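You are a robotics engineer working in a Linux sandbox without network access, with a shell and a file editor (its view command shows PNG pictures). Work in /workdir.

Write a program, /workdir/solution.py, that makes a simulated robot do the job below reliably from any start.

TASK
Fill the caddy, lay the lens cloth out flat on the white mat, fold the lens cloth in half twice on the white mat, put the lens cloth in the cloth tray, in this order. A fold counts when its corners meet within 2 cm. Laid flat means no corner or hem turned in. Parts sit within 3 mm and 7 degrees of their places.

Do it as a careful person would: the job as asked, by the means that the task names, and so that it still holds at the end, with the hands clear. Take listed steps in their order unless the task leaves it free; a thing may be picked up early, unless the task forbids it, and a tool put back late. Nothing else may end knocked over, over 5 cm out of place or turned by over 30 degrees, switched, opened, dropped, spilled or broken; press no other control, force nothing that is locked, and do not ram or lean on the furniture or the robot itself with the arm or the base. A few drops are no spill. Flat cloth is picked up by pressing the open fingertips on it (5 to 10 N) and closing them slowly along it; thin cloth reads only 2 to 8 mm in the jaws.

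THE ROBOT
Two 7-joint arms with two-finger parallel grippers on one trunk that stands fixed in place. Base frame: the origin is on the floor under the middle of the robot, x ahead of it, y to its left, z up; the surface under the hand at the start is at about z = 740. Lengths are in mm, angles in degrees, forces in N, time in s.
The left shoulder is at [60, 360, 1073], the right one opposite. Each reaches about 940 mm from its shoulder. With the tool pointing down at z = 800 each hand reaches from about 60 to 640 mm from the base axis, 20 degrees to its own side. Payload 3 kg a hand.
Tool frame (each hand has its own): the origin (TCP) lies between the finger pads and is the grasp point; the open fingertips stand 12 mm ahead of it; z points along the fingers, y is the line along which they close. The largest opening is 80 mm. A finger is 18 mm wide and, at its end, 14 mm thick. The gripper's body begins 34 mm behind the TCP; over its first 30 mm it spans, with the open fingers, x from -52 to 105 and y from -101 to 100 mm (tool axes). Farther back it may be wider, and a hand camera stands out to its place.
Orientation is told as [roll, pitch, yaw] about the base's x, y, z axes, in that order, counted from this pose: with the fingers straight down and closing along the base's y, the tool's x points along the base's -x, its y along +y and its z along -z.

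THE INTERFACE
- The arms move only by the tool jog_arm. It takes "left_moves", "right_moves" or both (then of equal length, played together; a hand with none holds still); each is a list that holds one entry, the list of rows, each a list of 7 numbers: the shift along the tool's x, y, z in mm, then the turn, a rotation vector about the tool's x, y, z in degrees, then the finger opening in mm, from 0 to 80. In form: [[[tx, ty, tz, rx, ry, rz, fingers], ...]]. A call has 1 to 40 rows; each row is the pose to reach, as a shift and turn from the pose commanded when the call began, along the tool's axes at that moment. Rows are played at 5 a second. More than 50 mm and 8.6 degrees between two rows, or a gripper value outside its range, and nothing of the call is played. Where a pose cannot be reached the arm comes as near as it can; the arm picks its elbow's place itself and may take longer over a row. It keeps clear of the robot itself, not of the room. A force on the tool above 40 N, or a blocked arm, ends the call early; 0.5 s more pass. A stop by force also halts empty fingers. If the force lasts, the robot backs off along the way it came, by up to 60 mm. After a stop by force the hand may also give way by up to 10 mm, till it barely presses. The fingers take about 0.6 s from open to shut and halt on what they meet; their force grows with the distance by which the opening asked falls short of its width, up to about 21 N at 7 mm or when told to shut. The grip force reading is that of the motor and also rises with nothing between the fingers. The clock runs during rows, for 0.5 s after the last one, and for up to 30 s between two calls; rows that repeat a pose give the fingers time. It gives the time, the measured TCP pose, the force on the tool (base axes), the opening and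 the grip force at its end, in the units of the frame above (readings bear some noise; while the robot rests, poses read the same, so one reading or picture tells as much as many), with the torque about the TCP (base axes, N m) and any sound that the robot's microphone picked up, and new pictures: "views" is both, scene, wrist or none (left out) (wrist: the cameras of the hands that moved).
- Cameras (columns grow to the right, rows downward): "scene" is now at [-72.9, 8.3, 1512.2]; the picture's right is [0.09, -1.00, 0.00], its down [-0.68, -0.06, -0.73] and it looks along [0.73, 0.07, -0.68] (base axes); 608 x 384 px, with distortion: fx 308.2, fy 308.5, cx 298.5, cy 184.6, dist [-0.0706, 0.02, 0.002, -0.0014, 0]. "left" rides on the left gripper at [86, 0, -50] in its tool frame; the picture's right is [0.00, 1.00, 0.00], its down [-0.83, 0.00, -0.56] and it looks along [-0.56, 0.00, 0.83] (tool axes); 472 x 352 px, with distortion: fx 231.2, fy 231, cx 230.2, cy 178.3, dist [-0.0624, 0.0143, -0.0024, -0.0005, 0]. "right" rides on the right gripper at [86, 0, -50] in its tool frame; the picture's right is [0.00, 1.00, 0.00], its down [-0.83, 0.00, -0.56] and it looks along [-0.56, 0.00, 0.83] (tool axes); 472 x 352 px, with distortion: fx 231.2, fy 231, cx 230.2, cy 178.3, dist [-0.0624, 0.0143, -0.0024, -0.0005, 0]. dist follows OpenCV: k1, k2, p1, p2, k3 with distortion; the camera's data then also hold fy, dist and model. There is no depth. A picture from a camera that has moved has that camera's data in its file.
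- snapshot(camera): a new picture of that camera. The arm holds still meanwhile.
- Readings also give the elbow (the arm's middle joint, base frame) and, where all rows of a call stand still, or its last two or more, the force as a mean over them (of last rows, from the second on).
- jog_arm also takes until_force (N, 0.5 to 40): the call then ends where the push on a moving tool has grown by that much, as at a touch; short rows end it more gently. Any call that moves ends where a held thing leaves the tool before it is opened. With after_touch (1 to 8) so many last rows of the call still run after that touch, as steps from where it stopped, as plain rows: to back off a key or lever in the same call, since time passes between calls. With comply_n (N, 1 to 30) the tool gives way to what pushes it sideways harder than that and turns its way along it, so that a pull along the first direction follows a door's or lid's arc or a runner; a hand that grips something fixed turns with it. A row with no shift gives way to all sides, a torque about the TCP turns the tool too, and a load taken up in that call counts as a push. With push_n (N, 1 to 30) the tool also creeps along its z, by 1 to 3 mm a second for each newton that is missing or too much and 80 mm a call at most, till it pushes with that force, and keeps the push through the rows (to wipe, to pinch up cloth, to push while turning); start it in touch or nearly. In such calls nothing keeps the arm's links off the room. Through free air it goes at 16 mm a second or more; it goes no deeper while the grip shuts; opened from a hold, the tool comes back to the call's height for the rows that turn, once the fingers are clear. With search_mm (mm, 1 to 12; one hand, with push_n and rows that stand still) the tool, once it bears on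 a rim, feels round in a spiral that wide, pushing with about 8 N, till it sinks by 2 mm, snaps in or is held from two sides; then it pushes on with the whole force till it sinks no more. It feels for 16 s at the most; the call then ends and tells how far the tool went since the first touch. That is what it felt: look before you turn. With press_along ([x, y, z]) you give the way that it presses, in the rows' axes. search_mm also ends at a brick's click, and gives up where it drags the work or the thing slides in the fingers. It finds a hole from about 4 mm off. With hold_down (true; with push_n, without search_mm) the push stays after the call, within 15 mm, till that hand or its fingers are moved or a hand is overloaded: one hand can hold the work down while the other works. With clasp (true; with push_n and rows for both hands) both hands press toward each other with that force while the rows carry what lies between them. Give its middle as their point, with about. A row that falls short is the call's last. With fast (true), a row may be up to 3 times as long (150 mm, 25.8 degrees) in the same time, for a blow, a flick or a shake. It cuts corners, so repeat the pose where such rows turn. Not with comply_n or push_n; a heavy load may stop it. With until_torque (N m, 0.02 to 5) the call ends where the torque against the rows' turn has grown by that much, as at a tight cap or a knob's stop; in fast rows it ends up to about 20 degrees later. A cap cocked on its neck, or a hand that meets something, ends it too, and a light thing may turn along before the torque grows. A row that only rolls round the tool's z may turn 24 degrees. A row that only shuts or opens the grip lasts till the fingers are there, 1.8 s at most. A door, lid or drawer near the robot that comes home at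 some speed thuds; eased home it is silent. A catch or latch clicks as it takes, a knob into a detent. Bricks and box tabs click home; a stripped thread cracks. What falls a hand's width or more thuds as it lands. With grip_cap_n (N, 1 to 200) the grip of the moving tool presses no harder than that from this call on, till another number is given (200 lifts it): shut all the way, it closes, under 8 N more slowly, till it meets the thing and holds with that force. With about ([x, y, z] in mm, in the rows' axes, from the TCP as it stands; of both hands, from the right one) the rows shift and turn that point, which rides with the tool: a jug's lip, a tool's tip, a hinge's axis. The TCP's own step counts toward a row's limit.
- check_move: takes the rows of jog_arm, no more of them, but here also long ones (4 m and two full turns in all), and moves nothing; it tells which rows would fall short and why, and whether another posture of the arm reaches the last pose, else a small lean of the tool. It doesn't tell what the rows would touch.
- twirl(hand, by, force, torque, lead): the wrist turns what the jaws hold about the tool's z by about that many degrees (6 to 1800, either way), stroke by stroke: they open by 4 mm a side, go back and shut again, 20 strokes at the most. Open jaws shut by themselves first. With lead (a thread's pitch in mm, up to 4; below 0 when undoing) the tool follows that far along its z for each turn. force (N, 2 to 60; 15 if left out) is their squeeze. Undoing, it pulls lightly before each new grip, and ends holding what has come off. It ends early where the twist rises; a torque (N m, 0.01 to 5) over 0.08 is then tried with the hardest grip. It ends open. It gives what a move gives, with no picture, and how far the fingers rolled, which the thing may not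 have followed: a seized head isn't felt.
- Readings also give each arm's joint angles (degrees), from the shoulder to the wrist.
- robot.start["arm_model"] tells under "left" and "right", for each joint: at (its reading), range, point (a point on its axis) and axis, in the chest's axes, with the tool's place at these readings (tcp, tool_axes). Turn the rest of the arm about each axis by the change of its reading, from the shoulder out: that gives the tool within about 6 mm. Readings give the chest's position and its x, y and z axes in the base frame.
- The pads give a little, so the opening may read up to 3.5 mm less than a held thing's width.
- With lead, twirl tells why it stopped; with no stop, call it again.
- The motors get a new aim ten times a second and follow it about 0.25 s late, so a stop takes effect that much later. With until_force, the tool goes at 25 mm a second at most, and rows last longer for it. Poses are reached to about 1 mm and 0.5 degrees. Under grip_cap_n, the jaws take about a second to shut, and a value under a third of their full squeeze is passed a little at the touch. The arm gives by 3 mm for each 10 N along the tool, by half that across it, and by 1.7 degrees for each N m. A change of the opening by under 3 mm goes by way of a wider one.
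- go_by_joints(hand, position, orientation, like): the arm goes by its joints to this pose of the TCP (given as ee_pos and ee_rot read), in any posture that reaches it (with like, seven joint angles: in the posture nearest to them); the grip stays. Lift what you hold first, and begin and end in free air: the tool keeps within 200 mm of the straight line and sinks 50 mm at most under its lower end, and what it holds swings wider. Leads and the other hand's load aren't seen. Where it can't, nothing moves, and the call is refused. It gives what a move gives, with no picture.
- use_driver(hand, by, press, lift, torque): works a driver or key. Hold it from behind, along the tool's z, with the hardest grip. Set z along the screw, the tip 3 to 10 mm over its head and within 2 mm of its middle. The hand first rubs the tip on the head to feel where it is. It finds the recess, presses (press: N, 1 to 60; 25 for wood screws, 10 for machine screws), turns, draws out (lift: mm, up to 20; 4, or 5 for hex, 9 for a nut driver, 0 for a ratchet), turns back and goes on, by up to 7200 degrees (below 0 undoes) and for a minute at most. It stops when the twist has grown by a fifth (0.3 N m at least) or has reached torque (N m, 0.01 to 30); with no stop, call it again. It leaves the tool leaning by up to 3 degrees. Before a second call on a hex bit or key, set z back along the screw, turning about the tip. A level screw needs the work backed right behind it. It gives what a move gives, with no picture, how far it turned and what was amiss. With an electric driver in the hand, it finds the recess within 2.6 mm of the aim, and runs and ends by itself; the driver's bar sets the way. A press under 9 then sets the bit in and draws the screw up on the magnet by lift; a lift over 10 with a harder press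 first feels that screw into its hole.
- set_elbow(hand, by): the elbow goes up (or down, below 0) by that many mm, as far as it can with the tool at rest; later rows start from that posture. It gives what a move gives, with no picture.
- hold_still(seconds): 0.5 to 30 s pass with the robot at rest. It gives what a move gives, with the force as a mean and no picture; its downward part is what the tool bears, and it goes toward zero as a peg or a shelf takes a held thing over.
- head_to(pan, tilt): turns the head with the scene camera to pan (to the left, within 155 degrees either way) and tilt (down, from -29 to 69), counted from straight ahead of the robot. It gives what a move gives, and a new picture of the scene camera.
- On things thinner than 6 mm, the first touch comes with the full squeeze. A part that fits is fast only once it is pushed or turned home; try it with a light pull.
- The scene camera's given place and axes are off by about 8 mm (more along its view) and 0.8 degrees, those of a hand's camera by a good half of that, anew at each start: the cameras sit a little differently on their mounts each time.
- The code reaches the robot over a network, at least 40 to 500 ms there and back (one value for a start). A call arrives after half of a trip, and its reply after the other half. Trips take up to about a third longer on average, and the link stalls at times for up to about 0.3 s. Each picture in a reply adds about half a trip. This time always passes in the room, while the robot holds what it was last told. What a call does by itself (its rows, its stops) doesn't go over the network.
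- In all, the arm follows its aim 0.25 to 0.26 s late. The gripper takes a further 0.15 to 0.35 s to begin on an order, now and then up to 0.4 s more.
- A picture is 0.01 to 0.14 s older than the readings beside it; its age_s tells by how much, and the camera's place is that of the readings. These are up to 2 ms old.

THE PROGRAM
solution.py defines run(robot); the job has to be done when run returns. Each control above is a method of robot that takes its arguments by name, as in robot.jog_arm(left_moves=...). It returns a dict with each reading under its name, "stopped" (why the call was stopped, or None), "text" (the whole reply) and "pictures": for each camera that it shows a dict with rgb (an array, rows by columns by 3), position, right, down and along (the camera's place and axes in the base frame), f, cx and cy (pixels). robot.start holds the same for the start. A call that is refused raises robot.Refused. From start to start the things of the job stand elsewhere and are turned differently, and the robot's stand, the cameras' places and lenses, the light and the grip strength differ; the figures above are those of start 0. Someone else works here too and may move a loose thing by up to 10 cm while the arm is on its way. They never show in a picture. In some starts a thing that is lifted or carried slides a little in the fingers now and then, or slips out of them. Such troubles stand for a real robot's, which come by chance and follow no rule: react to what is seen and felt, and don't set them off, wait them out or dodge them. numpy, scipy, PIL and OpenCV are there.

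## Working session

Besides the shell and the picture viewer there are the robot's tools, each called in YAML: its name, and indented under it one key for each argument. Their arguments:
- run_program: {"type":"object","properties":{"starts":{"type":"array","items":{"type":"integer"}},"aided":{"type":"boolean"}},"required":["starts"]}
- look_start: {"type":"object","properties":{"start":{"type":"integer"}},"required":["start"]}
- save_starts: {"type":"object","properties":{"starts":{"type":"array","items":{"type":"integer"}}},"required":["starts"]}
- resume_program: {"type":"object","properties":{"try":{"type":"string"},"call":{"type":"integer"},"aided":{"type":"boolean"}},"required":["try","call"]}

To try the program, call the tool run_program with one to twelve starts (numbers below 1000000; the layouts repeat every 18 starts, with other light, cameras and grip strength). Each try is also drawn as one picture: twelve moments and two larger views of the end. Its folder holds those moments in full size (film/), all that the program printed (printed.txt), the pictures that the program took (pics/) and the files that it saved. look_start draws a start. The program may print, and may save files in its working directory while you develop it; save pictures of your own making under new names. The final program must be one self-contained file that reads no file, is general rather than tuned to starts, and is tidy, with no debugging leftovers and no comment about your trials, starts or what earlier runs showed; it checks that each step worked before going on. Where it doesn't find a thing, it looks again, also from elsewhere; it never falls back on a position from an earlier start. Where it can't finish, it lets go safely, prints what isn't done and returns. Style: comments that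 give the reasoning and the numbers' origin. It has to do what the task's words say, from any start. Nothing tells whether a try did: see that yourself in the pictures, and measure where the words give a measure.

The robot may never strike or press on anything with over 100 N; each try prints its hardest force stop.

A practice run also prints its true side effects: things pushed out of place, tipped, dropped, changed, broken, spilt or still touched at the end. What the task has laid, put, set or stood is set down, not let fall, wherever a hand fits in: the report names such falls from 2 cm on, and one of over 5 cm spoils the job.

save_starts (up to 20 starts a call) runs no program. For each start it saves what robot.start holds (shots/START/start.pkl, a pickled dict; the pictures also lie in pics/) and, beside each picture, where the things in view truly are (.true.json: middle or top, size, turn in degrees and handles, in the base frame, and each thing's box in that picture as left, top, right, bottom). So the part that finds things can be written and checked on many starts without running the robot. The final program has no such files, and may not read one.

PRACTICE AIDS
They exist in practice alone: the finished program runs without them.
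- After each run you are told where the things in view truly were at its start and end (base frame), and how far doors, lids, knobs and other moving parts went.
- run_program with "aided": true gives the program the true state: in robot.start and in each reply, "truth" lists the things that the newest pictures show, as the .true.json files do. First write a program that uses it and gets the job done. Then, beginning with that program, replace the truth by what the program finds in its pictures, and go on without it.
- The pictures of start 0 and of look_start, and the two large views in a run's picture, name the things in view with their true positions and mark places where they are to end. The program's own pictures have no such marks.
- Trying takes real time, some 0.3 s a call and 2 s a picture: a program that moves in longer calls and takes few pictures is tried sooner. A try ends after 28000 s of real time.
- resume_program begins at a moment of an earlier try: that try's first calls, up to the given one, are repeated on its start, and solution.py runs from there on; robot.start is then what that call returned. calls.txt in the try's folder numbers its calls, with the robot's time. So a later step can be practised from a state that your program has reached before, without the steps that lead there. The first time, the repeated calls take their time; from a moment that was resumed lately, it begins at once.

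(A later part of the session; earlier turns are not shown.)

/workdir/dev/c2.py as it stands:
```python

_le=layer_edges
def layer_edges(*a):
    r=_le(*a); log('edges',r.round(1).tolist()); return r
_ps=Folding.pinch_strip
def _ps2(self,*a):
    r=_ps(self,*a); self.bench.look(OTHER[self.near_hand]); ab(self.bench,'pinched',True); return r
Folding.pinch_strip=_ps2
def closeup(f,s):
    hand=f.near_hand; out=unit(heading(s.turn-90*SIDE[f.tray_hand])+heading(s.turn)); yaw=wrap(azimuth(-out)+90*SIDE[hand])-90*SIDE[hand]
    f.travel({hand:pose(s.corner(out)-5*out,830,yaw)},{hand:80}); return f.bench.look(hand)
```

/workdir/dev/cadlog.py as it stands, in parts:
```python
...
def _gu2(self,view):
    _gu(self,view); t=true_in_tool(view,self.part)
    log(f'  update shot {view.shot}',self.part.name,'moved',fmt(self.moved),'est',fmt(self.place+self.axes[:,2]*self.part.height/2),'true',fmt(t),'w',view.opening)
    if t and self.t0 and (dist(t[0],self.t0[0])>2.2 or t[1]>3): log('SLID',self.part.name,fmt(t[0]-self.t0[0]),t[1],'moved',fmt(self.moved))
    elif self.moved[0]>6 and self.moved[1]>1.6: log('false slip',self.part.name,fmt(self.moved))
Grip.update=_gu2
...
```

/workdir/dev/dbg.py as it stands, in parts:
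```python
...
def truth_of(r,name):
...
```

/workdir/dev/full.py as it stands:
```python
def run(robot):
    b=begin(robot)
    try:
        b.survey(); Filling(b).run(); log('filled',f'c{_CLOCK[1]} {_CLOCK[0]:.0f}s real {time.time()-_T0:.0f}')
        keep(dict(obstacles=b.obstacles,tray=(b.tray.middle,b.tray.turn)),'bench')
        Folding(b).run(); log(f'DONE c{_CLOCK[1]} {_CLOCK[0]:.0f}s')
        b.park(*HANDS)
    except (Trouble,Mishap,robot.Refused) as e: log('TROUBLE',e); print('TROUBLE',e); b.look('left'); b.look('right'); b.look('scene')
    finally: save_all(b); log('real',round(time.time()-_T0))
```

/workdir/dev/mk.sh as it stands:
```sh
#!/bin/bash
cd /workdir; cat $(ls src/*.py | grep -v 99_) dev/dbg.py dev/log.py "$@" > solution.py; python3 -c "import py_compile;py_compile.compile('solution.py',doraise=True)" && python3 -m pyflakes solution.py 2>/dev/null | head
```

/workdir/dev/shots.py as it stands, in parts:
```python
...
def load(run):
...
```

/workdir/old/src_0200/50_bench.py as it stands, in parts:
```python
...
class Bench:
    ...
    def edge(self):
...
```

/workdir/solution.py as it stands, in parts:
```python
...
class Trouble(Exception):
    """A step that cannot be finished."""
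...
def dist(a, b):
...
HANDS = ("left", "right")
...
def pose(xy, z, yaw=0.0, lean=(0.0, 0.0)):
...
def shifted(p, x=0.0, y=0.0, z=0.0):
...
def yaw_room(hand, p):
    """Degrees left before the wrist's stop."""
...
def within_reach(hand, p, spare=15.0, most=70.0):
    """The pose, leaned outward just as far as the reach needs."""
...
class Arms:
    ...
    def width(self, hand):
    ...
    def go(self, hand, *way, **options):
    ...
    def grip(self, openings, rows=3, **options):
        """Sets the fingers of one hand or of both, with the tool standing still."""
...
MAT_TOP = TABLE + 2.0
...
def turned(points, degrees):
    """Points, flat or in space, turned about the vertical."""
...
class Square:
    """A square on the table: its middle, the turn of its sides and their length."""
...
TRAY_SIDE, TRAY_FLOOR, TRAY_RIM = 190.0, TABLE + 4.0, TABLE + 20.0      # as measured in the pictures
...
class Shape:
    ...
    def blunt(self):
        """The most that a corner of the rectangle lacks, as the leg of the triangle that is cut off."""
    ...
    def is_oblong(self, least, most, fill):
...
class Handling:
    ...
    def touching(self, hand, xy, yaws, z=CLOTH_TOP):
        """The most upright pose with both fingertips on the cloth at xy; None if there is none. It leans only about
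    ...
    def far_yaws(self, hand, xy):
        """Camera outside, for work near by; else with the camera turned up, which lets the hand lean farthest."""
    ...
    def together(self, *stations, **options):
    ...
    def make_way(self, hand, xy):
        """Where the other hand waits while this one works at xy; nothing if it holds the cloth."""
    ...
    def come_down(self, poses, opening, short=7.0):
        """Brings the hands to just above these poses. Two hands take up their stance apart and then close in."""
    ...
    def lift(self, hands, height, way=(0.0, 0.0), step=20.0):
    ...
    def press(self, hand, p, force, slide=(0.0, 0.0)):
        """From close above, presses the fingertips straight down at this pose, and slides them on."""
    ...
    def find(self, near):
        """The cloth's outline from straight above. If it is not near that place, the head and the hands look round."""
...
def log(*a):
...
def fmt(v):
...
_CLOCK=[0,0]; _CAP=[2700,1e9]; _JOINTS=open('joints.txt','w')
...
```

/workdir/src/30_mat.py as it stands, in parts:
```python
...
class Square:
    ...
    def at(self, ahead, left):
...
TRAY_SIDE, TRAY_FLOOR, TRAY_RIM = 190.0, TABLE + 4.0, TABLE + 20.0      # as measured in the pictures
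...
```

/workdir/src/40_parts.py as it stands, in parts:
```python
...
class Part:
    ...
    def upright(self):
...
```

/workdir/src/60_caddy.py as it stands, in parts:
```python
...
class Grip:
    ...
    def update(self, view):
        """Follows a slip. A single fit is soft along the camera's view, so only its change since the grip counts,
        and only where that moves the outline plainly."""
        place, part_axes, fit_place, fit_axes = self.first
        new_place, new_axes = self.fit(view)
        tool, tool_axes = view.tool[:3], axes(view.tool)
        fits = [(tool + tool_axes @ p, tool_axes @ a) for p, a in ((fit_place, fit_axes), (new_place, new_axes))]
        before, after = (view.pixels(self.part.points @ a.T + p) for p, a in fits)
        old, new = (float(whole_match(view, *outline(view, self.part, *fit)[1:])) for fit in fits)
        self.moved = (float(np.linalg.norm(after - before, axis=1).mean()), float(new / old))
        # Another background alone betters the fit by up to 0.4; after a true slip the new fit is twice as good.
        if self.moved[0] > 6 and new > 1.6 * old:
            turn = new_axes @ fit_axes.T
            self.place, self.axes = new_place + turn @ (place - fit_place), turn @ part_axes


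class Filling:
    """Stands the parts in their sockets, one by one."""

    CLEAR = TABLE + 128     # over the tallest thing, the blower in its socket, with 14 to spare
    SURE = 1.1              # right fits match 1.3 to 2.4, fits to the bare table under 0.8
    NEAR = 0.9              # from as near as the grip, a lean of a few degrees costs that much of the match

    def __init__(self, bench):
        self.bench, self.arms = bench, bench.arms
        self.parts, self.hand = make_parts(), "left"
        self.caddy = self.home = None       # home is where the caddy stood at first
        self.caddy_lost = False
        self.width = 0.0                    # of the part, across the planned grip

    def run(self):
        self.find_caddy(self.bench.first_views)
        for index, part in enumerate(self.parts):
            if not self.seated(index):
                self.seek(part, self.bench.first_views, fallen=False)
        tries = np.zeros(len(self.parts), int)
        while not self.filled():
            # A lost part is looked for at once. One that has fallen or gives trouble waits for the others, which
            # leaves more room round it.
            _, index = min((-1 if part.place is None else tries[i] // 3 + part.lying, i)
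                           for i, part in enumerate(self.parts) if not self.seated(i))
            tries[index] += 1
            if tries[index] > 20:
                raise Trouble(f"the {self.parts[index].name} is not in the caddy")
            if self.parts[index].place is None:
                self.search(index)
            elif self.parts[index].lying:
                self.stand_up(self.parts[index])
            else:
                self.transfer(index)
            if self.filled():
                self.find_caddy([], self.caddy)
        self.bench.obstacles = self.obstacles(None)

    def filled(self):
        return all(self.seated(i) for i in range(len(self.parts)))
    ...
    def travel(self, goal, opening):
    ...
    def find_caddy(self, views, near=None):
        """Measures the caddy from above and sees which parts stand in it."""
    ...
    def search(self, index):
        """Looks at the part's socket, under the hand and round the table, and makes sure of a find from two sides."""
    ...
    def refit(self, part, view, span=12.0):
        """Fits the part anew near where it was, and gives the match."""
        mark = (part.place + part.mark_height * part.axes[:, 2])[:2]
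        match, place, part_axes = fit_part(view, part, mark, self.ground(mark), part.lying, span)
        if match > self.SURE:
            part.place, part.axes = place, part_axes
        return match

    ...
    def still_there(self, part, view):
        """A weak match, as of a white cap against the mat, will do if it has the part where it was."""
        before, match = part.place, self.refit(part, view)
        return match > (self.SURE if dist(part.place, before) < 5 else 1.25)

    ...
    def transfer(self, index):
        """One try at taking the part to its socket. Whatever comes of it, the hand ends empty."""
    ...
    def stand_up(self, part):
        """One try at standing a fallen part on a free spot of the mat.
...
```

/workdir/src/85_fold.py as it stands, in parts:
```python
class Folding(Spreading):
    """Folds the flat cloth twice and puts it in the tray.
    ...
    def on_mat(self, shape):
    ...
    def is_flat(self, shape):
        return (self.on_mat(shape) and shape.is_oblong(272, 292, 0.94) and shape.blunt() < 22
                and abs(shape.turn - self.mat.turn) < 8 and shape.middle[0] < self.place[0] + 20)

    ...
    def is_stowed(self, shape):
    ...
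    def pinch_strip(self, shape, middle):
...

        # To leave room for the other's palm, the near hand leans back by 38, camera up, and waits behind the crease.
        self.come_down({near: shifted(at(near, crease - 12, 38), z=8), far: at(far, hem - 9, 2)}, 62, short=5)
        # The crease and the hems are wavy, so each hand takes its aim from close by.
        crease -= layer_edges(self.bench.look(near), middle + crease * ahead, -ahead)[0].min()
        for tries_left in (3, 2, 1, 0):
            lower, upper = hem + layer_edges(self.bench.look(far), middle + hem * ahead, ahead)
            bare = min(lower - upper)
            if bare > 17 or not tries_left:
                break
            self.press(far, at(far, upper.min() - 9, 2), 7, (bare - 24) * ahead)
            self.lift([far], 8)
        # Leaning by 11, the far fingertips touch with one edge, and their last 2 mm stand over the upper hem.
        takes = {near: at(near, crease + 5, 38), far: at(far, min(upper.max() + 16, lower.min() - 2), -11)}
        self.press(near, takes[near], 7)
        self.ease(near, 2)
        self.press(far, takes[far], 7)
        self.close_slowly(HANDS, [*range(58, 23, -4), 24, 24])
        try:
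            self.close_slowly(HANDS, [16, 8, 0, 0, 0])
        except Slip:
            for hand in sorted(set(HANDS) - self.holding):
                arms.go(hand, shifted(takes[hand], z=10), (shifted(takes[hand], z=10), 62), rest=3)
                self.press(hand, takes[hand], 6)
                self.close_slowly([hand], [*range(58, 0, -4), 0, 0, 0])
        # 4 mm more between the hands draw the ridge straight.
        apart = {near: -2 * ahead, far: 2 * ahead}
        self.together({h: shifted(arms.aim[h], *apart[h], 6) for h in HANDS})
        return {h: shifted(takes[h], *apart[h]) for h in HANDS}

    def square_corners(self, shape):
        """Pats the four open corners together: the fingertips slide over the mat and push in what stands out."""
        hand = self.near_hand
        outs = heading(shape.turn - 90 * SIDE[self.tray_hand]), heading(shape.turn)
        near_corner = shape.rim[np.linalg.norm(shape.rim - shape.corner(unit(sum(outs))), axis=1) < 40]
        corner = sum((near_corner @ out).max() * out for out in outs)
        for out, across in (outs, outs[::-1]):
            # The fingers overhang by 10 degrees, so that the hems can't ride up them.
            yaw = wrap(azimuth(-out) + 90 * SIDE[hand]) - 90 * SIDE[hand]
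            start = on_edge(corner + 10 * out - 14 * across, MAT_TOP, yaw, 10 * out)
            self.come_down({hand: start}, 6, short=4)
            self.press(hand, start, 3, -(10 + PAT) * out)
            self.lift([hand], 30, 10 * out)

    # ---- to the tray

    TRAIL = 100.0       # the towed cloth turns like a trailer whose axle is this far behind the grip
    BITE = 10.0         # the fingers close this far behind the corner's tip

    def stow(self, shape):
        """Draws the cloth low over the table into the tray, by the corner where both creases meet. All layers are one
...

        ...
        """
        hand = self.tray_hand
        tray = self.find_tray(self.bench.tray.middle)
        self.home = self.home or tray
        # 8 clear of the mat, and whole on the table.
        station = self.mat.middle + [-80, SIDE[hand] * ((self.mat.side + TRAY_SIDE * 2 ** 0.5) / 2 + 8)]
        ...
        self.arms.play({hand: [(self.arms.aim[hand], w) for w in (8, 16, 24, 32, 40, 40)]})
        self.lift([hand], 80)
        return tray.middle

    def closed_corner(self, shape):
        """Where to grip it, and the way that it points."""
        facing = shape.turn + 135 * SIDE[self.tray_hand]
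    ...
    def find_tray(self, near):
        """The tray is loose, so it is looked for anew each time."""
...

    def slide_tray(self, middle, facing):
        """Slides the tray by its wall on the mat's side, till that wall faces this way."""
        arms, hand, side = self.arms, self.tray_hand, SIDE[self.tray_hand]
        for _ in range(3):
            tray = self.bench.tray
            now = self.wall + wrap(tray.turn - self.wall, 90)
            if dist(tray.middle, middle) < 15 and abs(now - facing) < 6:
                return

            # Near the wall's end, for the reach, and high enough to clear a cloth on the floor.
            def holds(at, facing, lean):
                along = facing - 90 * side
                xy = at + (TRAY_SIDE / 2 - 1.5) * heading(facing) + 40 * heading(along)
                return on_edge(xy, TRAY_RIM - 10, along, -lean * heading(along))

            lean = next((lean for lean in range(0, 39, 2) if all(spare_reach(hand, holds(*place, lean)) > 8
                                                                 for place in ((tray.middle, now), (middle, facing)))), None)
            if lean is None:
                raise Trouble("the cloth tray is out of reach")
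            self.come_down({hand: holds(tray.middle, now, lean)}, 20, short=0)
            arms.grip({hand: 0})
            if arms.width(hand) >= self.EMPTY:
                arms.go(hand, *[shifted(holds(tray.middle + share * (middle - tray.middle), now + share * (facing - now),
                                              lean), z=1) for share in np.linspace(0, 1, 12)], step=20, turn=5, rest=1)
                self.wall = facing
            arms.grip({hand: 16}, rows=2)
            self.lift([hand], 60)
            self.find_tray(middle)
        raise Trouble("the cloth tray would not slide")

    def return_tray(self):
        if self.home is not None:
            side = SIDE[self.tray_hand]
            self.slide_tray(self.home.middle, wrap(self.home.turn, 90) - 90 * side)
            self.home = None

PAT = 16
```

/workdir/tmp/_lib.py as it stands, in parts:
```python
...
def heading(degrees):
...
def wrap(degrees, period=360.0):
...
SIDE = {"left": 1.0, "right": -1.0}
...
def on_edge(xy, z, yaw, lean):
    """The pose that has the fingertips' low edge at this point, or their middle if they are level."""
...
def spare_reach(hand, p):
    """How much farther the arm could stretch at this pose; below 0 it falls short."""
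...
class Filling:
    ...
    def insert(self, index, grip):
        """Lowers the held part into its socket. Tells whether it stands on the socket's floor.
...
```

```bash
cd /workdir; grep -h SLID runs/0[3-9]*/log.txt | cut -c1-120 | tail -12; grep -h 'false slip' runs/0[5-9]*/log.txt | tail; sed -n '/^class Part/,/def solids/p' src/40_parts.py; sed -n '/^def fit_leaning/,/^def /p;/^def fit_propped/,/^def /p' src/40_parts.py; grep -vE '^  (grip|update)' runs/080_start14/log.txt | cut -c1-190 | sed -n '8,50p'
```

```text
SLID air blower [-0.6, 0.2, 2.9] 1 moved (6.56, 1.32)
false slip tissue pack (20.34, 1.61)
false slip tissue pack (24.66, 1.66)
class Part:
    """A part as convex pieces of one colour each, in its own frame: the origin under its foot, z up.

    It is sought by the colour mark, whose middle lies at the height mark_height. It is gripped at the height grip,
    where it has these widths: one if it is round, else across its y and across its x. place and axes tell where
    it was last seen.
    """

    def __init__(self, name, pieces, mark, grip, *widths):
        self.name, self.pieces, (self.mark, self.mark_height) = name, pieces, mark
        self.grip, self.widths, self.is_round = grip, widths, len(widths) == 1
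        self.points = np.concatenate([p for _, p in pieces])
        self.height = self.points[:, 2].max()
        self.place, self.axes = None, np.eye(3)

    @property
    def lean(self):
        return float(np.degrees(np.arccos(np.clip(self.axes[2, 2], -1, 1))))

    @property
    def upright(self):
        return self.lean < 1

    @property
    def lying(self):
        return self.lean > 62

    @property
    def level(self):
        """Whether it stands or lies on its ground alone."""
        return self.upright or abs(self.lean - 90) < 4

    def solids(self, place, part_axes):
def fit_leaning(views, part, socket, level_axes):
    """The part caught askew in or on its socket, fitted to two pictures: the match, its place and its axes."""
    fits = []
    for lean, toward in itertools.product((8, 18, 28, 38, 48), range(0, 360, 24)):
        part_axes = swing(-lean * heading(toward)) @ level_axes
        place = socket + [0, 0, 8 - (part.points @ part_axes[2]).min()]
        fits.append(nudged(views, part, place, part_axes, np.eye(6)[:3], spread((12, 3), (12, 3), (9, 3)),
                           whole_match, place))
    return settled(views, part, *max(fits, key=lambda f: f[0])[1:])


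def fit_propped(views, part):
def fit_propped(views, part):
    """The fallen part's place and axes, should one end of it rest on something; else those that it has."""
    fits = [settled(views, part, part.place, part.axes)]
    for end, rise in itertools.product((0, 1), (10, 20)):
        pivot, toward = part.place + end * part.height * part.axes[:, 2], unit(part.axes[:2, 2]) * (1 - 2 * end)
        turn = swing(rise * toward)
        fits.append(settled(views, part, pivot + turn @ (part.place - pivot), turn @ part.axes))
    match, place, part_axes = max(fits, key=lambda f: f[0])
    flat = np.mean([match_at(view, part, part.place, part.axes) for view in views])
    return (place, part_axes) if abs(part_axes[2, 2]) > 0.1 and match > 1.1 * flat else (part.place, part.axes)


def settled(views, part, place, part_axes):
  seek fluid bottle [0, 1, 2, 3, 4, 5] 2.10 [608.7, 483.1, 782.0] [0.0, 0.0, 1.0] true ([608.0, 483.0, 782.0], 0)
  seek swab tube [0, 1, 2, 3, 4, 5] 2.12 [623.0, 623.2, 780.0] [0.0, 0.0, 1.0] true ([623.0, 623.0, 780.0], 0)
  seek dust brush [0, 1, 2, 3, 4, 5] 1.66 [702.8, 423.7, 773.0] [0.0, 0.0, 1.0] true ([702.0, 423.0, 773.0], 0)
  seek tissue pack [0, 1, 2, 3, 4, 5] 1.64 [728.8, 514.3, 770.0] [0.0, 0.0, 1.0] true ([728.0, 514.0, 770.0], 0)
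[24s c12] plan(0) -> ([608.0, 350.8, 830.0, 0.0, 10.0, 0.0], 28)
[30s c14] refit(air blower, left) -> 2.06
[30s c14] refit(fluid bottle, left) -> 1.83
[30s c14] refit(dust brush, left) -> 1.73
[30s c14] refit(tissue pack, left) -> 1.77
[30s c14] plan(0) -> ([607.5, 350.5, 830.0, 0.0, 10.0, 0.0], 28)
[35s c17] refit(air blower, left, 6) -> 2.00
[36s c18] approach(air blower, <function Filling.transfer.<locals>.<lambda> at 0x7ff9fe0efc) -> True
[36s c19] route(air blower, [607.5, 350.5, 830.0, 0.0, 10.0, 0.0], [809.1, 607.3, 836.0, 0.0, 10.0, 0.0]) -> ([607.5, 350.5, 905.6, 0.0, 10.0, 0.0], [739.1, 607.3, 905.6, 0.0, 10.0, 0.0], [8
  insert 0 True ((0.17, [809.6, 515.1], [-0.0, -1.0], -0.30))
  confirm shot 11 0 True (1.66, 0.79)
[52s c26] plan(1) -> ([608.1, 483.3, 794.0, 60.0, 10.0, 17.3], 50)
[56s c28] refit(fluid bottle, left) -> 1.96
[56s c28] refit(swab tube, left) -> 2.00
[56s c28] refit(dust brush, left) -> 1.71
[56s c28] refit(tissue pack, left) -> 1.80
[56s c28] plan(1) -> ([608.2, 482.8, 794.0, 60.0, 10.0, 17.3], 50)
[61s c31] refit(fluid bottle, left, 6) -> 1.67
[62s c32] approach(fluid bottle, <function Filling.transfer.<locals>.<lambda> at 0x7ff9e888e5) -> True
[62s c33] route(fluid bottle, [608.2, 482.8, 794.0, 60.0, 10.0, 17.3], [809.3, 553.1, 802.0, 75.0, 5.2, 19.3]) -> ([608.2, 482.8, 835.6, 60.0, 10.0, 17.3], [679.3, 553.1, 835.6, 66.5, 7.9, 1
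  insert 1 True ((0.16, [809.8, 514.2], [-1.0, 0.3], -0.10))
  confirm shot 16 1 True (1.67, 0.81)
[77s c40] plan(2) -> ([622.9, 623.2, 808.0, 60.0, 0.0, 0.0], 43)
[80s c42] refit(swab tube, left) -> 1.94
[80s c42] plan(2) -> ([622.8, 622.3, 808.0, 60.0, 0.0, 0.0], 43)
[85s c45] refit(swab tube, left, 6) -> 1.73
[89s c48] approach(swab tube, <function Filling.transfer.<locals>.<lambda> at 0x7ff9fe0efc) -> True
[89s c49] route(swab tube, [622.7, 622.8, 808.0, 60.0, 0.0, 0.0], [809.8, 505.2, 816.0, 60.0, 0.0, 0.0]) -> ([622.7, 622.8, 885.6, 60.0, 0.0, 0.0], [809.8, 505.2, 885.6, 60.0, 0.0, 0.0], [80
  insert 2 True ((0.17, [808.3, 514.2], [-0.5, 0.9], -0.10))
  confirm shot 21 2 True (1.56, 0.99)
[103s c56] plan(3) -> ([702.0, 423.5, 794.0, -60.0, -5.0, 8.7], 35)
[109s c58] refit(dust brush, left) -> 1.72
[109s c58] refit(tissue pack, left) -> 1.51
[109s c58] plan(3) -> ([701.9, 423.6, 794.0, -60.0, -5.0, 8.7], 35)
[114s c61] refit(dust brush, left, 6) -> 1.85
[115s c62] approach(dust brush, <function Filling.transfer.<locals>.<lambda> at 0x7ff9f8e623) -> True
[115s c63] route(dust brush, [701.9, 423.6, 794.0, -60.0, -5.0, 8.7], [808.8, 462.2, 802.0, -60.0, -5.0, 8.7]) -> ([701.9, 423.6, 835.6, -60.0, -5.0, 8.7], [808.8, 462.2, 835.6, -60.0, -5.0,
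  insert 3 True ((0.16, [807.9, 515.5], [-0.5, -0.9], -0.10))
  confirm shot 26 3 True (1.37, 0.83)
```

```bash
cd /workdir; cat runs/080_start3/calls.txt | sed -n '88,100p'; sed -n '80,100p' runs/080_start3/joints.txt | cut -c1-70; grep -E 'update|grip shot' runs/080_start3/log.txt | tail -4; sed -n '/^def fit_caddy/,/^def /p' src/40_parts.py
```

```text
88 153.5 s snapshot
89 160.8 s jog_arm
90 164.0 s jog_arm
91 164.1 s snapshot
92 165.7 s jog_arm
93 167.1 s jog_arm
94 167.8 s jog_arm
95 168.6 s jog_arm
96 170.0 s jog_arm
97 171.4 s jog_arm
98 172.7 s jog_arm
99 178.9 s jog_arm
100 179.0 s snapshot
123 229 jog_ ([574, 500, 999], [41, 4, -57, 127, 4, 51, -18]) ([400, -
125 232 jog_ ([797, 444, 918], [15, 49, -32, 74, 26, 64, -65]) ([400, 
127 236 jog_ ([796, 370, 919], [30, 53, -46, 76, 38, 66, 25]) ([400, -
129 243 jog_ ([599, 366, 998], [47, 5, -48, 126, 5, 50, -44]) ([400, -
131 246 jog_ ([769, 458, 917], [20, 45, -36, 84, 29, 61, -68]) ([400, 
133 250 jog_ ([769, 383, 919], [35, 50, -50, 85, 41, 64, 22]) ([400, -
135 256 jog_ ([587, 646, 1000], [30, 27, -65, 111, 29, 60, -17]) ([400
137 260 jog_ ([767, 438, 918], [22, 44, -37, 85, 29, 60, -68]) ([400, 
139 264 jog_ ([765, 365, 918], [37, 49, -50, 86, 41, 64, 22]) ([400, -
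141 272 jog_ ([680, 606, 999], [10, 29, -37, 95, 20, 62, -123]) ([400,
143 276 jog_ ([762, 449, 919], [22, 44, -37, 86, 29, 60, -69]) ([400, 
145 280 jog_ ([762, 376, 919], [37, 49, -51, 87, 41, 63, 21]) ([400, -
147 286 jog_ ([590, 103, 999], [74, 17, -51, 115, 16, 55, -15]) ([400,
  grip shot 24 dust brush est [2.9, 0.0, 20.9] true ([4.3, 0.2, 20.7], 0) w 16.3
  update shot 25 dust brush moved (0.38, 1.01) est [2.9, 0.0, 20.9] true ([3.7, -0.1, 21.2], 0) w 16.3
  grip shot 29 tissue pack est [0.5, -0.1, 21.3] true ([0.7, -0.0, 21.3], 0) w 17.1
  update shot 30 tissue pack moved (24.66, 1.66) est [2.5, -0.0, 31.1] true ([0.6, 0.3, 21.7], 0) w 17.1
def fit_caddy(view, rough, span, hiding=()):
    """Fits the rims, which are brighter than the walls on either side. Gives the caddy and that contrast.

    span is how far off the rough place may be; hiding are the points of convex things that cover some of it.
    """
    grey, seen = cv2.GaussianBlur(view.rgb.mean(2), (0, 0), 0.5), view.mask("clear").copy()
    for points in hiding:
        pixels = view.pixels(points)
        if pixels.min() > -999:
            cv2.fillConvexPoly(seen, cv2.convexHull(np.round(pixels).astype(np.int32)), 0)
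    seen = ndimage.minimum_filter(seen, 5)

    def contrast(middles, turn):
        pixels = [view.pixels(lifted(middles[:, None] + turned(Caddy.rims(d), turn), Caddy.RIM))
                  for d in (0, -2.8, 2.8)]
        (rim, inner, outer), weight = (sample(grey, p) for p in pixels), sample(seen, pixels[0])
        steps = (np.clip(rim - inner, -0.2, 0.2) + np.clip(rim - outer, -0.2, 0.2)) / 2
        return (steps * weight).sum(1) / np.maximum(weight.sum(1), 40)

    best = (0.0, rough)
    turns = [end + a for end in ((0, 180) if span > 10 else (0,)) for a in spread((span * 0.4, 1.2))[:, 0]]
    for shifts in (spread((span, 1.5), (span, 1.5)), spread((1.6, 0.2), (1.6, 0.2))):
        start, best = best[1], (0.0, best[1])
        for turn in turns:
            scores = contrast(start.middle + shifts, start.turn + turn)
            if scores.max() > best[0]:
                best = (float(scores.max()), Caddy(start.middle + shifts[scores.argmax()], wrap(start.turn + turn)))
        turns = np.arange(-1, 1.1, 0.2)
    return best[1], best[0]
```

```bash
cd /workdir; grep -vE '^  (grip|update)' runs/080_start14/log.txt | cut -c1-190 | sed -n '51,80p'; grep -E 'update|grip shot' runs/080_start14/log.txt | tail -3; grep -h 'update shot' runs/0[5-9]*/log.txt | sed 's/.*moved (\([0-9.]*\), \([0-9.]*\)).*/\2 \1/' | sort -rn | head -8; grep -h -B1 -A1 SLID runs/0[0-2]*/log.txt | grep SLID | cut -c1-120 | tail -12; grep -vE '^  (grip|update)' runs/080_start7/log.txt | cut -c1-170 | sed -n '28,48p'
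```

```text
[128s c70] plan(4) -> ([728.2, 513.8, 792.0, 3.2, 0.0, 0.0], 36)
[132s c72] refit(tissue pack, left) -> 1.65
[132s c72] plan(4) -> ([728.0, 513.9, 792.0, 2.4, 0.0, 0.0], 36)
[137s c75] refit(tissue pack, left, 6) -> 1.71
[139s c76] approach(tissue pack, <function Filling.transfer.<locals>.<lambda> at 0x7ff9fe0efc) -> True
[139s c77] route(tissue pack, [728.0, 513.9, 792.0, 2.4, 0.0, 0.0], [808.9, 420.5, 800.0, 0.6, 0.0, 0.0]) -> ([728.0, 513.9, 833.6, 2.4, 0.0, 0.0], [738.9, 420.5, 833.6, 1.4, 0.0, 0.0], [808
  insert 4 True ((0.10, [812.1, 514.0], [-0.7, -0.7], 0.01))
  confirm shot 31 4 True (1.48, 1.07)
  confirm shot 32 0 False (0.62, 0.51)
  confirm shot 32 1 True (1.46, 0.75)
  confirm shot 32 0 False (0.62, 0.51)
  confirm shot 32 1 True (1.46, 0.75)
  confirm shot 32 2 True (1.74, 0.88)
  confirm shot 32 3 True (1.50, 1.00)
  confirm shot 32 4 True (1.34, 0.90)
  caddy [812.1, 514.0] -2.40 0.03 [False, np.True_, np.True_, np.True_, np.True_]
  leaning 1.72 [808.9, 607.3, 801.0] [-0.9, -0.1, 57.0] true ([808.0, 607.0, 802.0], 0)
[161s c90] search(0) -> None
  confirm shot 35 0 False (0.61, 0.48)
  confirm shot 35 1 True (1.45, 0.85)
  confirm shot 35 0 False (0.61, 0.48)
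  confirm shot 35 1 True (1.45, 0.85)
  confirm shot 35 2 True (1.71, 0.87)
  confirm shot 35 3 True (1.46, 0.99)
  confirm shot 35 4 True (1.36, 0.91)
  caddy [812.1, 514.0] -2.40 0.03 [False, np.True_, np.True_, np.True_, np.True_]
  leaning 1.75 [808.8, 607.5, 801.0] [-0.6, -0.1, 57.0] true ([808.0, 607.0, 802.0], 0)
[172s c96] search(0) -> None
  confirm shot 38 0 False (0.61, 0.48)
  confirm shot 38 1 True (1.42, 0.83)
  update shot 25 dust brush moved (0.25, 1.00) est [-4.3, -0.0, 22.3] true ([-4.7, -0.2, 22.5], 1) w 16.3
  grip shot 29 tissue pack est [0.9, -0.2, 22.4] true ([0.6, 0.1, 22.4], 0) w 17.5
  update shot 30 tissue pack moved (4.52, 0.91) est [0.9, -0.2, 22.4] true ([0.1, 0.3, 22.7], 0) w 17.4
1.66 24.66
1.61 20.34
1.57 30.91
1.43 8.73
1.32 6.56
1.31 4.59
1.19 1.52
1.17 2.45
[61s c31] refit(fluid bottle, left, 6) -> 1.50
[63s c32] approach(fluid bottle, <function Filling.transfer.<locals>.<lambda> at 0x7f0e25e623) -> True
[63s c33] route(fluid bottle, [667.1, 442.3, 794.0, 90.0, 0.0, 20.0], [809.4, 553.4, 802.0, 90.0, 0.0, 20.0]) -> ([667.1, 442.3, 835.6, 90.0, 0.0, 20.0], [809.4, 553.4, 8
  insert 1 True ((0.16, [809.5, 515.4], [-1.0, 0.0], 0.30))
  confirm shot 16 1 True (1.52, 0.72)
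[76s c40] plan(2) -> ([771.8, 247.5, 810.0, 60.0, 0.0, 0.0], 43)
[80s c42] refit(swab tube, left) -> 0.94
  seek swab tube [17] 0.00 0.0 0.0 true ([772.0, 247.0, 782.0], 0)
[80s c42] refit(dust brush, left) -> 1.98
[80s c42] refit(tissue pack, left) -> 1.95
[80s c42] approach(swab tube, <function Filling.transfer.<locals>.<lambda> at 0x7f0e157ee5) -> False
  leaning 1.02 [797.4, 515.1, 790.6] [-24.2, 20.8, 47.3] true ([772.0, 247.0, 782.0], 0)
  seek swab tube [20] 1.37 [771.9, 246.6, 782.0] [0.0, 0.0, 1.0] true ([772.0, 247.0, 782.0], 0)
  seek swab tube [21, 22] 1.30 [772.1, 246.8, 782.0] [0.0, 0.0, 1.0] true ([772.0, 247.0, 782.0], 0)
[99s c52] search(2) -> None
[99s c52] plan(2) -> ([772.1, 246.8, 810.0, 60.0, 0.0, 0.0], 43)
[102s c54] refit(swab tube, left) -> 0.99
  seek swab tube [23] 0.00 0.0 0.0 true ([772.0, 247.0, 782.0], 0)
[102s c54] refit(dust brush, left) -> 2.00
[102s c54] refit(tissue pack, left) -> 1.90
[102s c54] approach(swab tube, <function Filling.transfer.<locals>.<lambda> at 0x7f0e154c2f) -> False
```

```bash
cd /workdir; cat src/*.py > tmp/lib_now.py; grep -n 'TRAY_RIM\|TRAY_SIDE =' src/30_mat.py | head -3; cat > tmp/tr.py <<'E'
import sys,json,glob; sys.path.insert(0,'/workdir/tmp')
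from lib_now import *
for s in range(18):
    T={}
    for f in glob.glob(f'/workdir/shots/{s}/**/*.true.json',recursive=True):
        j=json.load(open(f)); j=j if isinstance(j,list) else j.get('things',j.get('truth',[]))
        for t in j: T[t['name']]=t
    if 'clean tray' not in T: print(s,list(T)); continue
    t=T['clean tray']; at=np.array(t['top'][:2]); turn=[v for k,v in t.items() if 'turn' in k][0]; m=T['white mat']['top'][1]
    hand='right' if at[1]<m else 'left'; side=SIDE[hand]; wall=-90*side; now=wall+wrap(turn-wall,90); r=[]
    for sg,off in ((1,40),(1,55),(1,68),(-1,40)):
        along=now-90*side; xy=at+sg*(TRAY_SIDE/2-1.5)*heading(now)+off*heading(along)
        sp=[spare_reach(hand,on_edge(xy,TRAY_RIM-10,along,-l*heading(along))) for l in range(0,39,2)]
        r.append((next((2*i for i,x in enumerate(sp) if x>8),None),round(max(sp))))
    print(s,m,at,round(now),r)
E
python3 tmp/tr.py
```

```text
122:TRAY_SIDE, TRAY_FLOOR, TRAY_RIM = 190.0, TABLE + 4.0, TABLE + 20.0      # as measured in the pictures
128:    blue = grid.share(views, "blue", TRAY_RIM - 6)
139:    blue = ndimage.binary_opening(grid.of(view, view.mask("blue") * view.mask("clear"), TRAY_RIM) > 0.5)Traceback (most recent call last):
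  File "/workdir/tmp/tr.py", line 9, in <module>
    t=T['clean tray']; at=np.array(t['top'][:2]); turn=[v for k,v in t.items() if 'turn' in k][0]; m=T['white mat']['top'][1]
                                                       ~~~~~~~~~~~~~~~~~~~~~~~~~~~~~~~~~~~~~~~^^^
IndexError: list index out of range
```

```bash
cd /workdir; grep -h -A14 '"clean tray"' $(ls shots/0/*.true.json shots/0/*/*.true.json 2>/dev/null | head -1) | tr -d ' \n' | grep -o '"name":"cleantray".\{200\}'; sed -i "s/if 'turn' in k/if 'turn' in k or 'yaw' in k/" tmp/tr.py; python3 tmp/tr.py
```

```text
0 100.0 [ 850. -239.] 97 [(0, 114), (0, 128), (0, 140), (0, 120)]
1 -200.0 [ 943. -471.] 107 [(12, 64), (8, 77), (4, 89), (None, -19)]
2 100.0 [ 918. -220.] 113 [(10, 72), (6, 86), (0, 98), (28, 24)]
3 200.0 [893. -94.] 83 [(None, -5), (None, 7), (32, 17), (6, 79)]
4 200.0 [ 899. -131.] 70 [(None, -27), (None, -17), (None, -9), (0, 89)]
5 200.0 [ 903. -111.] 94 [(32, 18), (24, 31), (20, 43), (14, 61)]
6 200.0 [ 896. -119.] 75 [(None, -17), (None, -6), (None, 3), (0, 87)]
7 200.0 [ 863. -103.] 99 [(14, 60), (8, 73), (6, 85), (4, 90)]
8 100.0 [ 931. -208.] 94 [(28, 26), (22, 40), (16, 52), (18, 46)]
9 200.0 [ 885. -116.] 88 [(30, 23), (22, 36), (18, 47), (6, 86)]
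10 100.0 [ 924. -215.] 101 [(18, 47), (14, 61), (10, 74), (20, 42)]
11 100.0 [ 909. -223.] 77 [(34, 15), (26, 27), (22, 38), (0, 90)]
12 100.0 [ 893. -227.] 107 [(4, 88), (0, 102), (0, 115), (14, 61)]
13 250.0 [836. -68.] 92 [(16, 52), (10, 65), (8, 76), (0, 116)]
14 200.0 [ 925. -114.] 116 [(22, 38), (16, 53), (12, 65), (None, 3)]
15 100.0 [ 854. -208.] 93 [(0, 94), (0, 108), (0, 120), (0, 121)]
16 100.0 [ 851. -208.] 90 [(0, 91), (0, 104), (0, 116), (0, 128)]
17 200.0 [ 866. -139.] 112 [(0, 93), (0, 108), (0, 120), (10, 71)]
```

```bash
cd /workdir; cp -r src old/src_0520; python3 - <<'E'
s=open('src/60_caddy.py').read()
def rep(a,b):
    global s
    assert s.count(a)==1,(a,s.count(a)); s=s.replace(a,b)
rep('''        tries = np.zeros(len(self.parts), int)
''','''        tries, checked = np.zeros(len(self.parts), int), True
''')
rep('''            if self.parts[index].place is None:
                self.search(index)
            elif self.parts[index].lying:
                self.stand_up(self.parts[index])
            else:
                self.transfer(index)
            if self.filled():
                self.find_caddy([], self.caddy)
''','''            if self.parts[index].place is None:
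                self.search(index)
            elif self.parts[index].lying:
                self.stand_up(self.parts[index])
            else:
                self.transfer(index)
                checked = False
            if self.filled() and not checked:
                self.find_caddy([], self.caddy)
                checked = True
''')
rep('''        if match > self.SURE:
            part.place, part.axes = place, part_axes''','''        if match > self.NEAR:
            part.place, part.axes = place, part_axes''')
rep("return match > (self.SURE if dist(part.place, before) < 5 else 1.25)","return match > (self.NEAR if dist(part.place, before) < 5 else 1.25)")
rep("    NEAR = 0.9              # from as near as the grip, a lean of a few degrees costs that much of the match","    NEAR = 0.85             # will do where the part is expected, since a slight lean or a white ground costs so much")
rep("betters the fit by up to 0.4; after a true slip the new fit is twice as good.","betters the fit by up to two thirds; after a true slip it is twice as good.")
rep("new > 1.6 * old","new > 1.9 * old")
open('src/60_caddy.py','w').write(s)
s=open('src/40_parts.py').read()
rep("return self.lean > 62","return self.lean > 45")
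rep("(8, 18, 28, 38, 48), range","(8, 18, 28, 38, 48, 58), range")
open('src/40_parts.py','w').write(s)

s=open('src/85_fold.py').read()
old=s[s.index("    def slide_tray("):s.index("    def return_tray")]
new='''    def slide_tray(self, middle, facing):
        """Slides the tray to this place, with its wall on the mat's side facing this way."""
        arms, hand, side = self.arms, self.tray_hand, SIDE[self.tray_hand]

        # The hand holds that wall or the near one, where the cloth has only its hems, and stays clear above these.
        def holds(at, facing, near_wall, aside, lean):
            along = facing - 90 * side
            outs = heading(facing), heading(along)
            xy = at + (TRAY_SIDE / 2 - 1.5) * outs[near_wall] + aside * (-outs[0] if near_wall else outs[1])
            return on_edge(xy, TRAY_RIM - 10, facing if near_wall else along, -lean * outs[1])

        grips = [(False, 45, 0), (True, 45, 0), (True, 65, 0)] + [(False, 60, lean) for lean in range(0, 39, 2)]
        for _ in range(3):
            tray = self.bench.tray
            now = self.wall + wrap(tray.turn - self.wall, 90)
            if dist(tray.middle, middle) < 15 and abs(now - facing) < 6:
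                return
            places = [(tray.middle + share * (middle - tray.middle), now + share * (facing - now))
                      for share in np.linspace(0, 1, 12)]
            ways = ([holds(*place, *grip) for place in places] for grip in grips)
            way = next((way for way in ways if all(spare_reach(hand, p) > 12 for p in way)), None)
            if way is None:
                raise Trouble("the cloth tray is out of reach")
            self.come_down({hand: way[0]}, 20, short=0)
            arms.grip({hand: 0})
            if arms.width(hand) >= self.EMPTY:
                arms.go(hand, *[shifted(p, z=1) for p in way], step=20, turn=5, rest=1)
                self.wall = facing
            arms.grip({hand: 16}, rows=2)
            self.lift([hand], 60)
            self.find_tray(middle)
        raise Trouble("the cloth tray would not slide")

'''
rep(old,new)
rep('''        return (self.on_mat(shape) and shape.is_oblong(272, 292, 0.94) and shape.blunt() < 22
''','''        return (self.on_mat(shape) and shape.is_oblong(272, 292, 0.94) and shape.share > 0.935 and shape.blunt() < 22
''')
old=s[s.index("    def square_corners("):s.index("    # ---- to the tray")]
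new='''    def smooth_top(self, shape, facing, ground):
        """Strokes the top layer's open corner, which points about that way, onto the corners under it."""
        facing -= wrap(facing - shape.turn - 45, 90)
        out = heading(facing)
        corner = shape.corner(out)
        # From outside the corner the camera sees each layer's edge.
        looks = [(h, within_reach(h, pose(corner - 5 * out, ground + 88, facing + end))) for h in HANDS
                 for end in (-540, -180, 180)]
        hand, look = min(looks, key=lambda c: np.linalg.norm(c[1][4:]) + 5 * max(-yaw_room(*c), 0))
        for _ in range(3):
            self.travel({**self.make_way(hand, corner), hand: look}, {hand: 80})
            top, goal = top_corner(self.bench.look(hand), corner, facing, ground)
            if dist(top, goal) < 7:
                return
            stroke = self.touching(hand, top - 30 * out, [look[3], *self.far_yaws(hand, top)], ground + 10)
            self.come_down({hand: stroke}, 10, short=12)
            self.press(hand, stroke, 3, goal - top)
            self.lift([hand], 30)

'''
rep(old,new)
rep('''        hand = self.tray_hand
        tray = self.find_tray(self.bench.tray.middle)
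''','''        hand = self.tray_hand
        self.smooth_top(shape, -45 * SIDE[hand], MAT_TOP)
        tray = self.find_tray(self.bench.tray.middle)
''')
rep('''        self.lift([hand], 80)
        return tray.middle
''','''        self.lift([hand], 80)
        if self.is_stowed(shape := self.find(tray.middle)):
            self.smooth_top(shape, entry + 180, TRAY_FLOOR)
        return tray.middle
''')
rep("\n\nPAT = 16\n","") if "\n\nPAT = 16\n" in s else rep("\n\nPAT = 16","")
rep("if bare > 17 or not tries_left","if bare > OVER[0] + 1 or not tries_left")
rep("(bare - 24) * ahead","(bare - OVER[0] - 7) * ahead")
rep("min(upper.max() + 16, lower.min() - 2), -11)}","min(upper.max() + OVER[0], lower.min() - 2), -OVER[1])}")
rep('''        self.together({h: shifted(arms.aim[h], *apart[h], 6) for h in HANDS})
        return {h: shifted(takes[h], *apart[h]) for h in HANDS}
''','''        upright = {near: 0.0, far: np.r_[0, 0, 0, 0, (OVER[1] - 10) * ahead]}
        self.together({h: shifted(arms.aim[h], *apart[h], 6) + upright[h] for h in HANDS})
        return {h: shifted(takes[h], *apart[h]) + upright[h] for h in HANDS}
''')
open('src/85_fold.py','w').write(s)
E
cat > dev/b1.py <<'E'

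OVER=[16,11]
def top_corner(view,corner,facing,ground):
    t=truth_of({'truth':view.truth},'lens cloth'); c=np.array(t['own_corners'],float); i=_TOP[0]
    if i is None: i=_TOP[0]=int(c[:,2].argmax())
    l=turned(c[:,:2]-corner,45-facing)
    log(f'TOP shot {view.shot} c{_CLOCK[1]} corner {corner.round(1).tolist()} facing {facing:.1f} ground {ground} i{i} x',l[:,0].round().astype(int).tolist(),'y',l[:,1].round().astype(int).tolist(),'z',(c[:,2]-ground).astype(int).tolist(),'max',round(cdist(c,c).max()))
    return c[i,:2],np.delete(c,i,0)[:,:2].mean(0)
_TOP=[None]
_f2=Folding.fold_second
def _f22(self,s):
    OVER[:]=((16,11),(11,18))[int(self.bench.robot.start['pictures']['scene']['f']*10)%2]; log('VARIANT',OVER); _TOP[0]=None
    return _f2(self,s)
Folding.fold_second=_f22
_sm=Folding.smooth_top
def _sm2(self,*a):
    _sm(self,*a); ab(self.bench,'smoothed')
Folding.smooth_top=_sm2
def ab(b,tag,full=False):
    v=b.look('scene'); t=truth_of({'truth':v.truth},'lens cloth')
    if not t: return log('AB',tag,'no truth')
    c=np.array(t['own_corners'],float)
    log(f'AB {tag} c{_CLOCK[1]} x',c[:,0].astype(int).tolist(),'y',c[:,1].astype(int).tolist(),'z',(c[:,2]-742).astype(int).tolist(),'max',round(cdist(c,c).max()),*[f"{h[0]} w{b.arms.width(h)}" for h in HANDS if full])
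E
sed -i 's/self.moved\[1\]>1.6/self.moved[1]>1.9/' dev/cadlog.py
sed -i '/^def closeup/,$d' dev/c2.py
dev/mk.sh dev/cl.py dev/cadlog.py dev/b1.py dev/c2.py dev/full.py; grep -n "def truth_of" -A4 dev/dbg.py
cat > tmp/tr2.py <<'E'
import sys,json,glob,os; os.chdir('/workdir/tmp'); sys.path.insert(0,'/workdir')
from solution import *
class Stop(Exception): pass
for s in range(18):
    T={}
    for f in glob.glob(f'/workdir/shots/{s}/**/*.true.json',recursive=True):
        j=json.load(open(f)); j=j if isinstance(j,list) else j.get('things',j.get('truth',[]))
        for t in j: T[t['name']]=t
    t=T['clean tray']; at=np.array(t['top'][:2]); turn=[v for k,v in t.items() if 'yaw' in k][0]; m=T['white mat']['top'][1]
    b=type('B',(),{})(); b.arms=None; b.mat=Square(np.array([740,m]),0,340); b.tray=Square(at,turn,190); b.obstacles=np.array([[810,m+315,800.]])
    f=Folding(b); got=[]
    def cd(p,*a,**k): got.append(p); raise Stop
    f.come_down=cd
    try: f.slide_tray(np.array([660,m-312]),58)
    except Stop: print(s,m,at,fmt(got[0]),round(yaw_room('right',got[0]['right'])))
    except Trouble as e: print(s,e)
E
python3 tmp/tr2.py
```

```text
5:def truth_of(r,name):
6-    for t in r.get('truth',[]) or []:
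7-        if t['name']==name: return t
8-def keep(obj,name):
9-    pickle.dump(obj,open(name+'.pkl','wb'))
0 100.0 [ 850. -239.] {right:[793.9, -151.7, 762.0, 187.0, 0.0, 0.0]} 18
1 -200.0 [ 943. -471.] {right:[865.2, -397.0, 763.1, 197.0, 7.7, 2.3]} -11
2 100.0 [ 918. -220.] {right:[833.3, -154.4, 762.9, 203.0, 5.5, 2.3]} 1
3 200.0 [893. -94.] {right:[794.7, -127.3, 762.0, 83.0, 0.0, 0.0]} 124
4 200.0 [ 899. -131.] {right:[795.7, -141.3, 762.0, 70.0, 0.0, 0.0]} 136
5 200.0 [ 903. -111.] {right:[812.9, -162.4, 762.0, 94.0, 0.0, 0.0]} 110
6 200.0 [ 896. -119.] {right:[794.0, -138.3, 762.0, 75.0, 0.0, 0.0]} 131
7 200.0 [ 863. -103.] {right:[777.7, -162.1, 762.0, 99.0, 0.0, 0.0]} 105
8 100.0 [ 931. -208.] {right:[842.3, -279.4, 762.0, 94.0, 0.0, 0.0]} 101
9 200.0 [ 885. -116.] {right:[790.0, -157.7, 762.0, 88.0, 0.0, 0.0]} 116
10 100.0 [ 924. -215.] {right:[840.8, -277.0, 762.0, 101.0, 0.0, 0.0]} 94
11 100.0 [ 909. -223.] {right:[807.8, -245.8, 762.0, 77.0, 0.0, 0.0]} 121
12 100.0 [ 893. -227.] {right:[816.7, -297.4, 762.0, 107.0, 0.0, 0.0]} 87
13 250.0 [836. -68.] {right:[744.1, -116.2, 762.0, 92.0, 0.0, 0.0]} 117
14 200.0 [ 925. -114.] {right:[834.9, -53.9, 764.0, 206.0, 14.4, 7.0]} 5
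15 100.0 [ 854. -208.] {right:[804.2, -117.0, 762.0, 183.0, 0.0, 0.0]} 24
16 100.0 [ 851. -208.] {right:[806.0, -114.5, 762.0, 180.0, 0.0, 0.0]} 27
17 200.0 [ 866. -139.] {right:[789.3, -69.2, 762.0, 202.0, 0.0, 0.0]} 9
```

```bash
cd /workdir; python3 - <<'E'
s=open('src/85_fold.py').read()
a='''            if dist(top, goal) < 7:
                return
            stroke = self.touching(hand, top - 30 * out, [look[3], *self.far_yaws(hand, top)], ground + 10)
'''
b='''            stroke = self.touching(hand, top - 30 * out, [look[3], *self.far_yaws(hand, top)], ground + 10)
            if dist(top, goal) < 7 or stroke is None:
                return
'''
assert a in s; open('src/85_fold.py','w').write(s.replace(a,b))
E
dev/mk.sh dev/cl.py dev/cadlog.py dev/b1.py dev/c2.py dev/full.py; python3 - <<'E'
import os,sys; os.chdir('/workdir/tmp'); sys.path.insert(0,'/workdir')
from solution import *
for m in (100,200,250,-200):
    b=type('B',(),{})(); b.arms=None; b.mat=Square(np.array([740,m]),0,340); b.tray=Square(np.array([900,m-310]),0,190); b.obstacles=np.array([[810,m+210,800.],[810,m+400,856.]])
    f=Folding(b)
    for corner,facing in ((np.array([725,m+100.]),45),(np.array([645,m-225.]),103)):
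        out=heading(facing)
        looks = [(h, within_reach(h, pose(corner - 5 * out, 830, facing + end))) for h in HANDS for end in (-540, -180, 180)]
        hand, look = min(looks, key=lambda c: np.linalg.norm(c[1][4:]) + 5 * max(-yaw_room(*c), 0))
        print(m,hand,fmt(look),round(yaw_room(hand,look)),fmt(f.touching(hand, corner - 36 * out, [look[3], *f.far_yaws(hand, corner)], 752)))
E
```

```text
100 left [721.5, 196.5, 830.0, -135.0, 0.0, 0.0] 68 [699.5, 174.5, 764.0, -135.0, 0.0, 0.0]
100 left [646.1, -129.9, 830.0, -77.0, 0.0, 0.0] 136 [653.1, -160.1, 764.0, -77.0, 0.0, 0.0]
200 left [721.5, 296.5, 830.0, -135.0, 0.0, 0.0] 59 [699.5, 274.5, 764.0, -135.0, 0.0, 0.0]
200 left [646.1, -29.9, 830.0, -77.0, 0.0, 0.0] 142 [653.1, -60.1, 764.0, -77.0, 0.0, 0.0]
250 left [721.5, 346.5, 830.0, -135.0, 0.0, 0.0] 55 [699.5, 324.5, 764.0, -135.0, 0.0, 0.0]
250 left [646.1, 20.1, 830.0, -77.0, 0.0, 0.0] 142 [653.1, -10.1, 764.0, -77.0, 0.0, 0.0]
-200 left [721.5, -103.5, 830.0, -135.0, 4.1, -2.9] 89 [705.9, -129.8, 764.9, -214.7, 4.9, -3.4]
-200 right [646.1, -429.9, 830.0, -77.0, 0.0, 0.0] 29 [653.1, -460.1, 764.0, -77.0, 0.0, 0.0]
```

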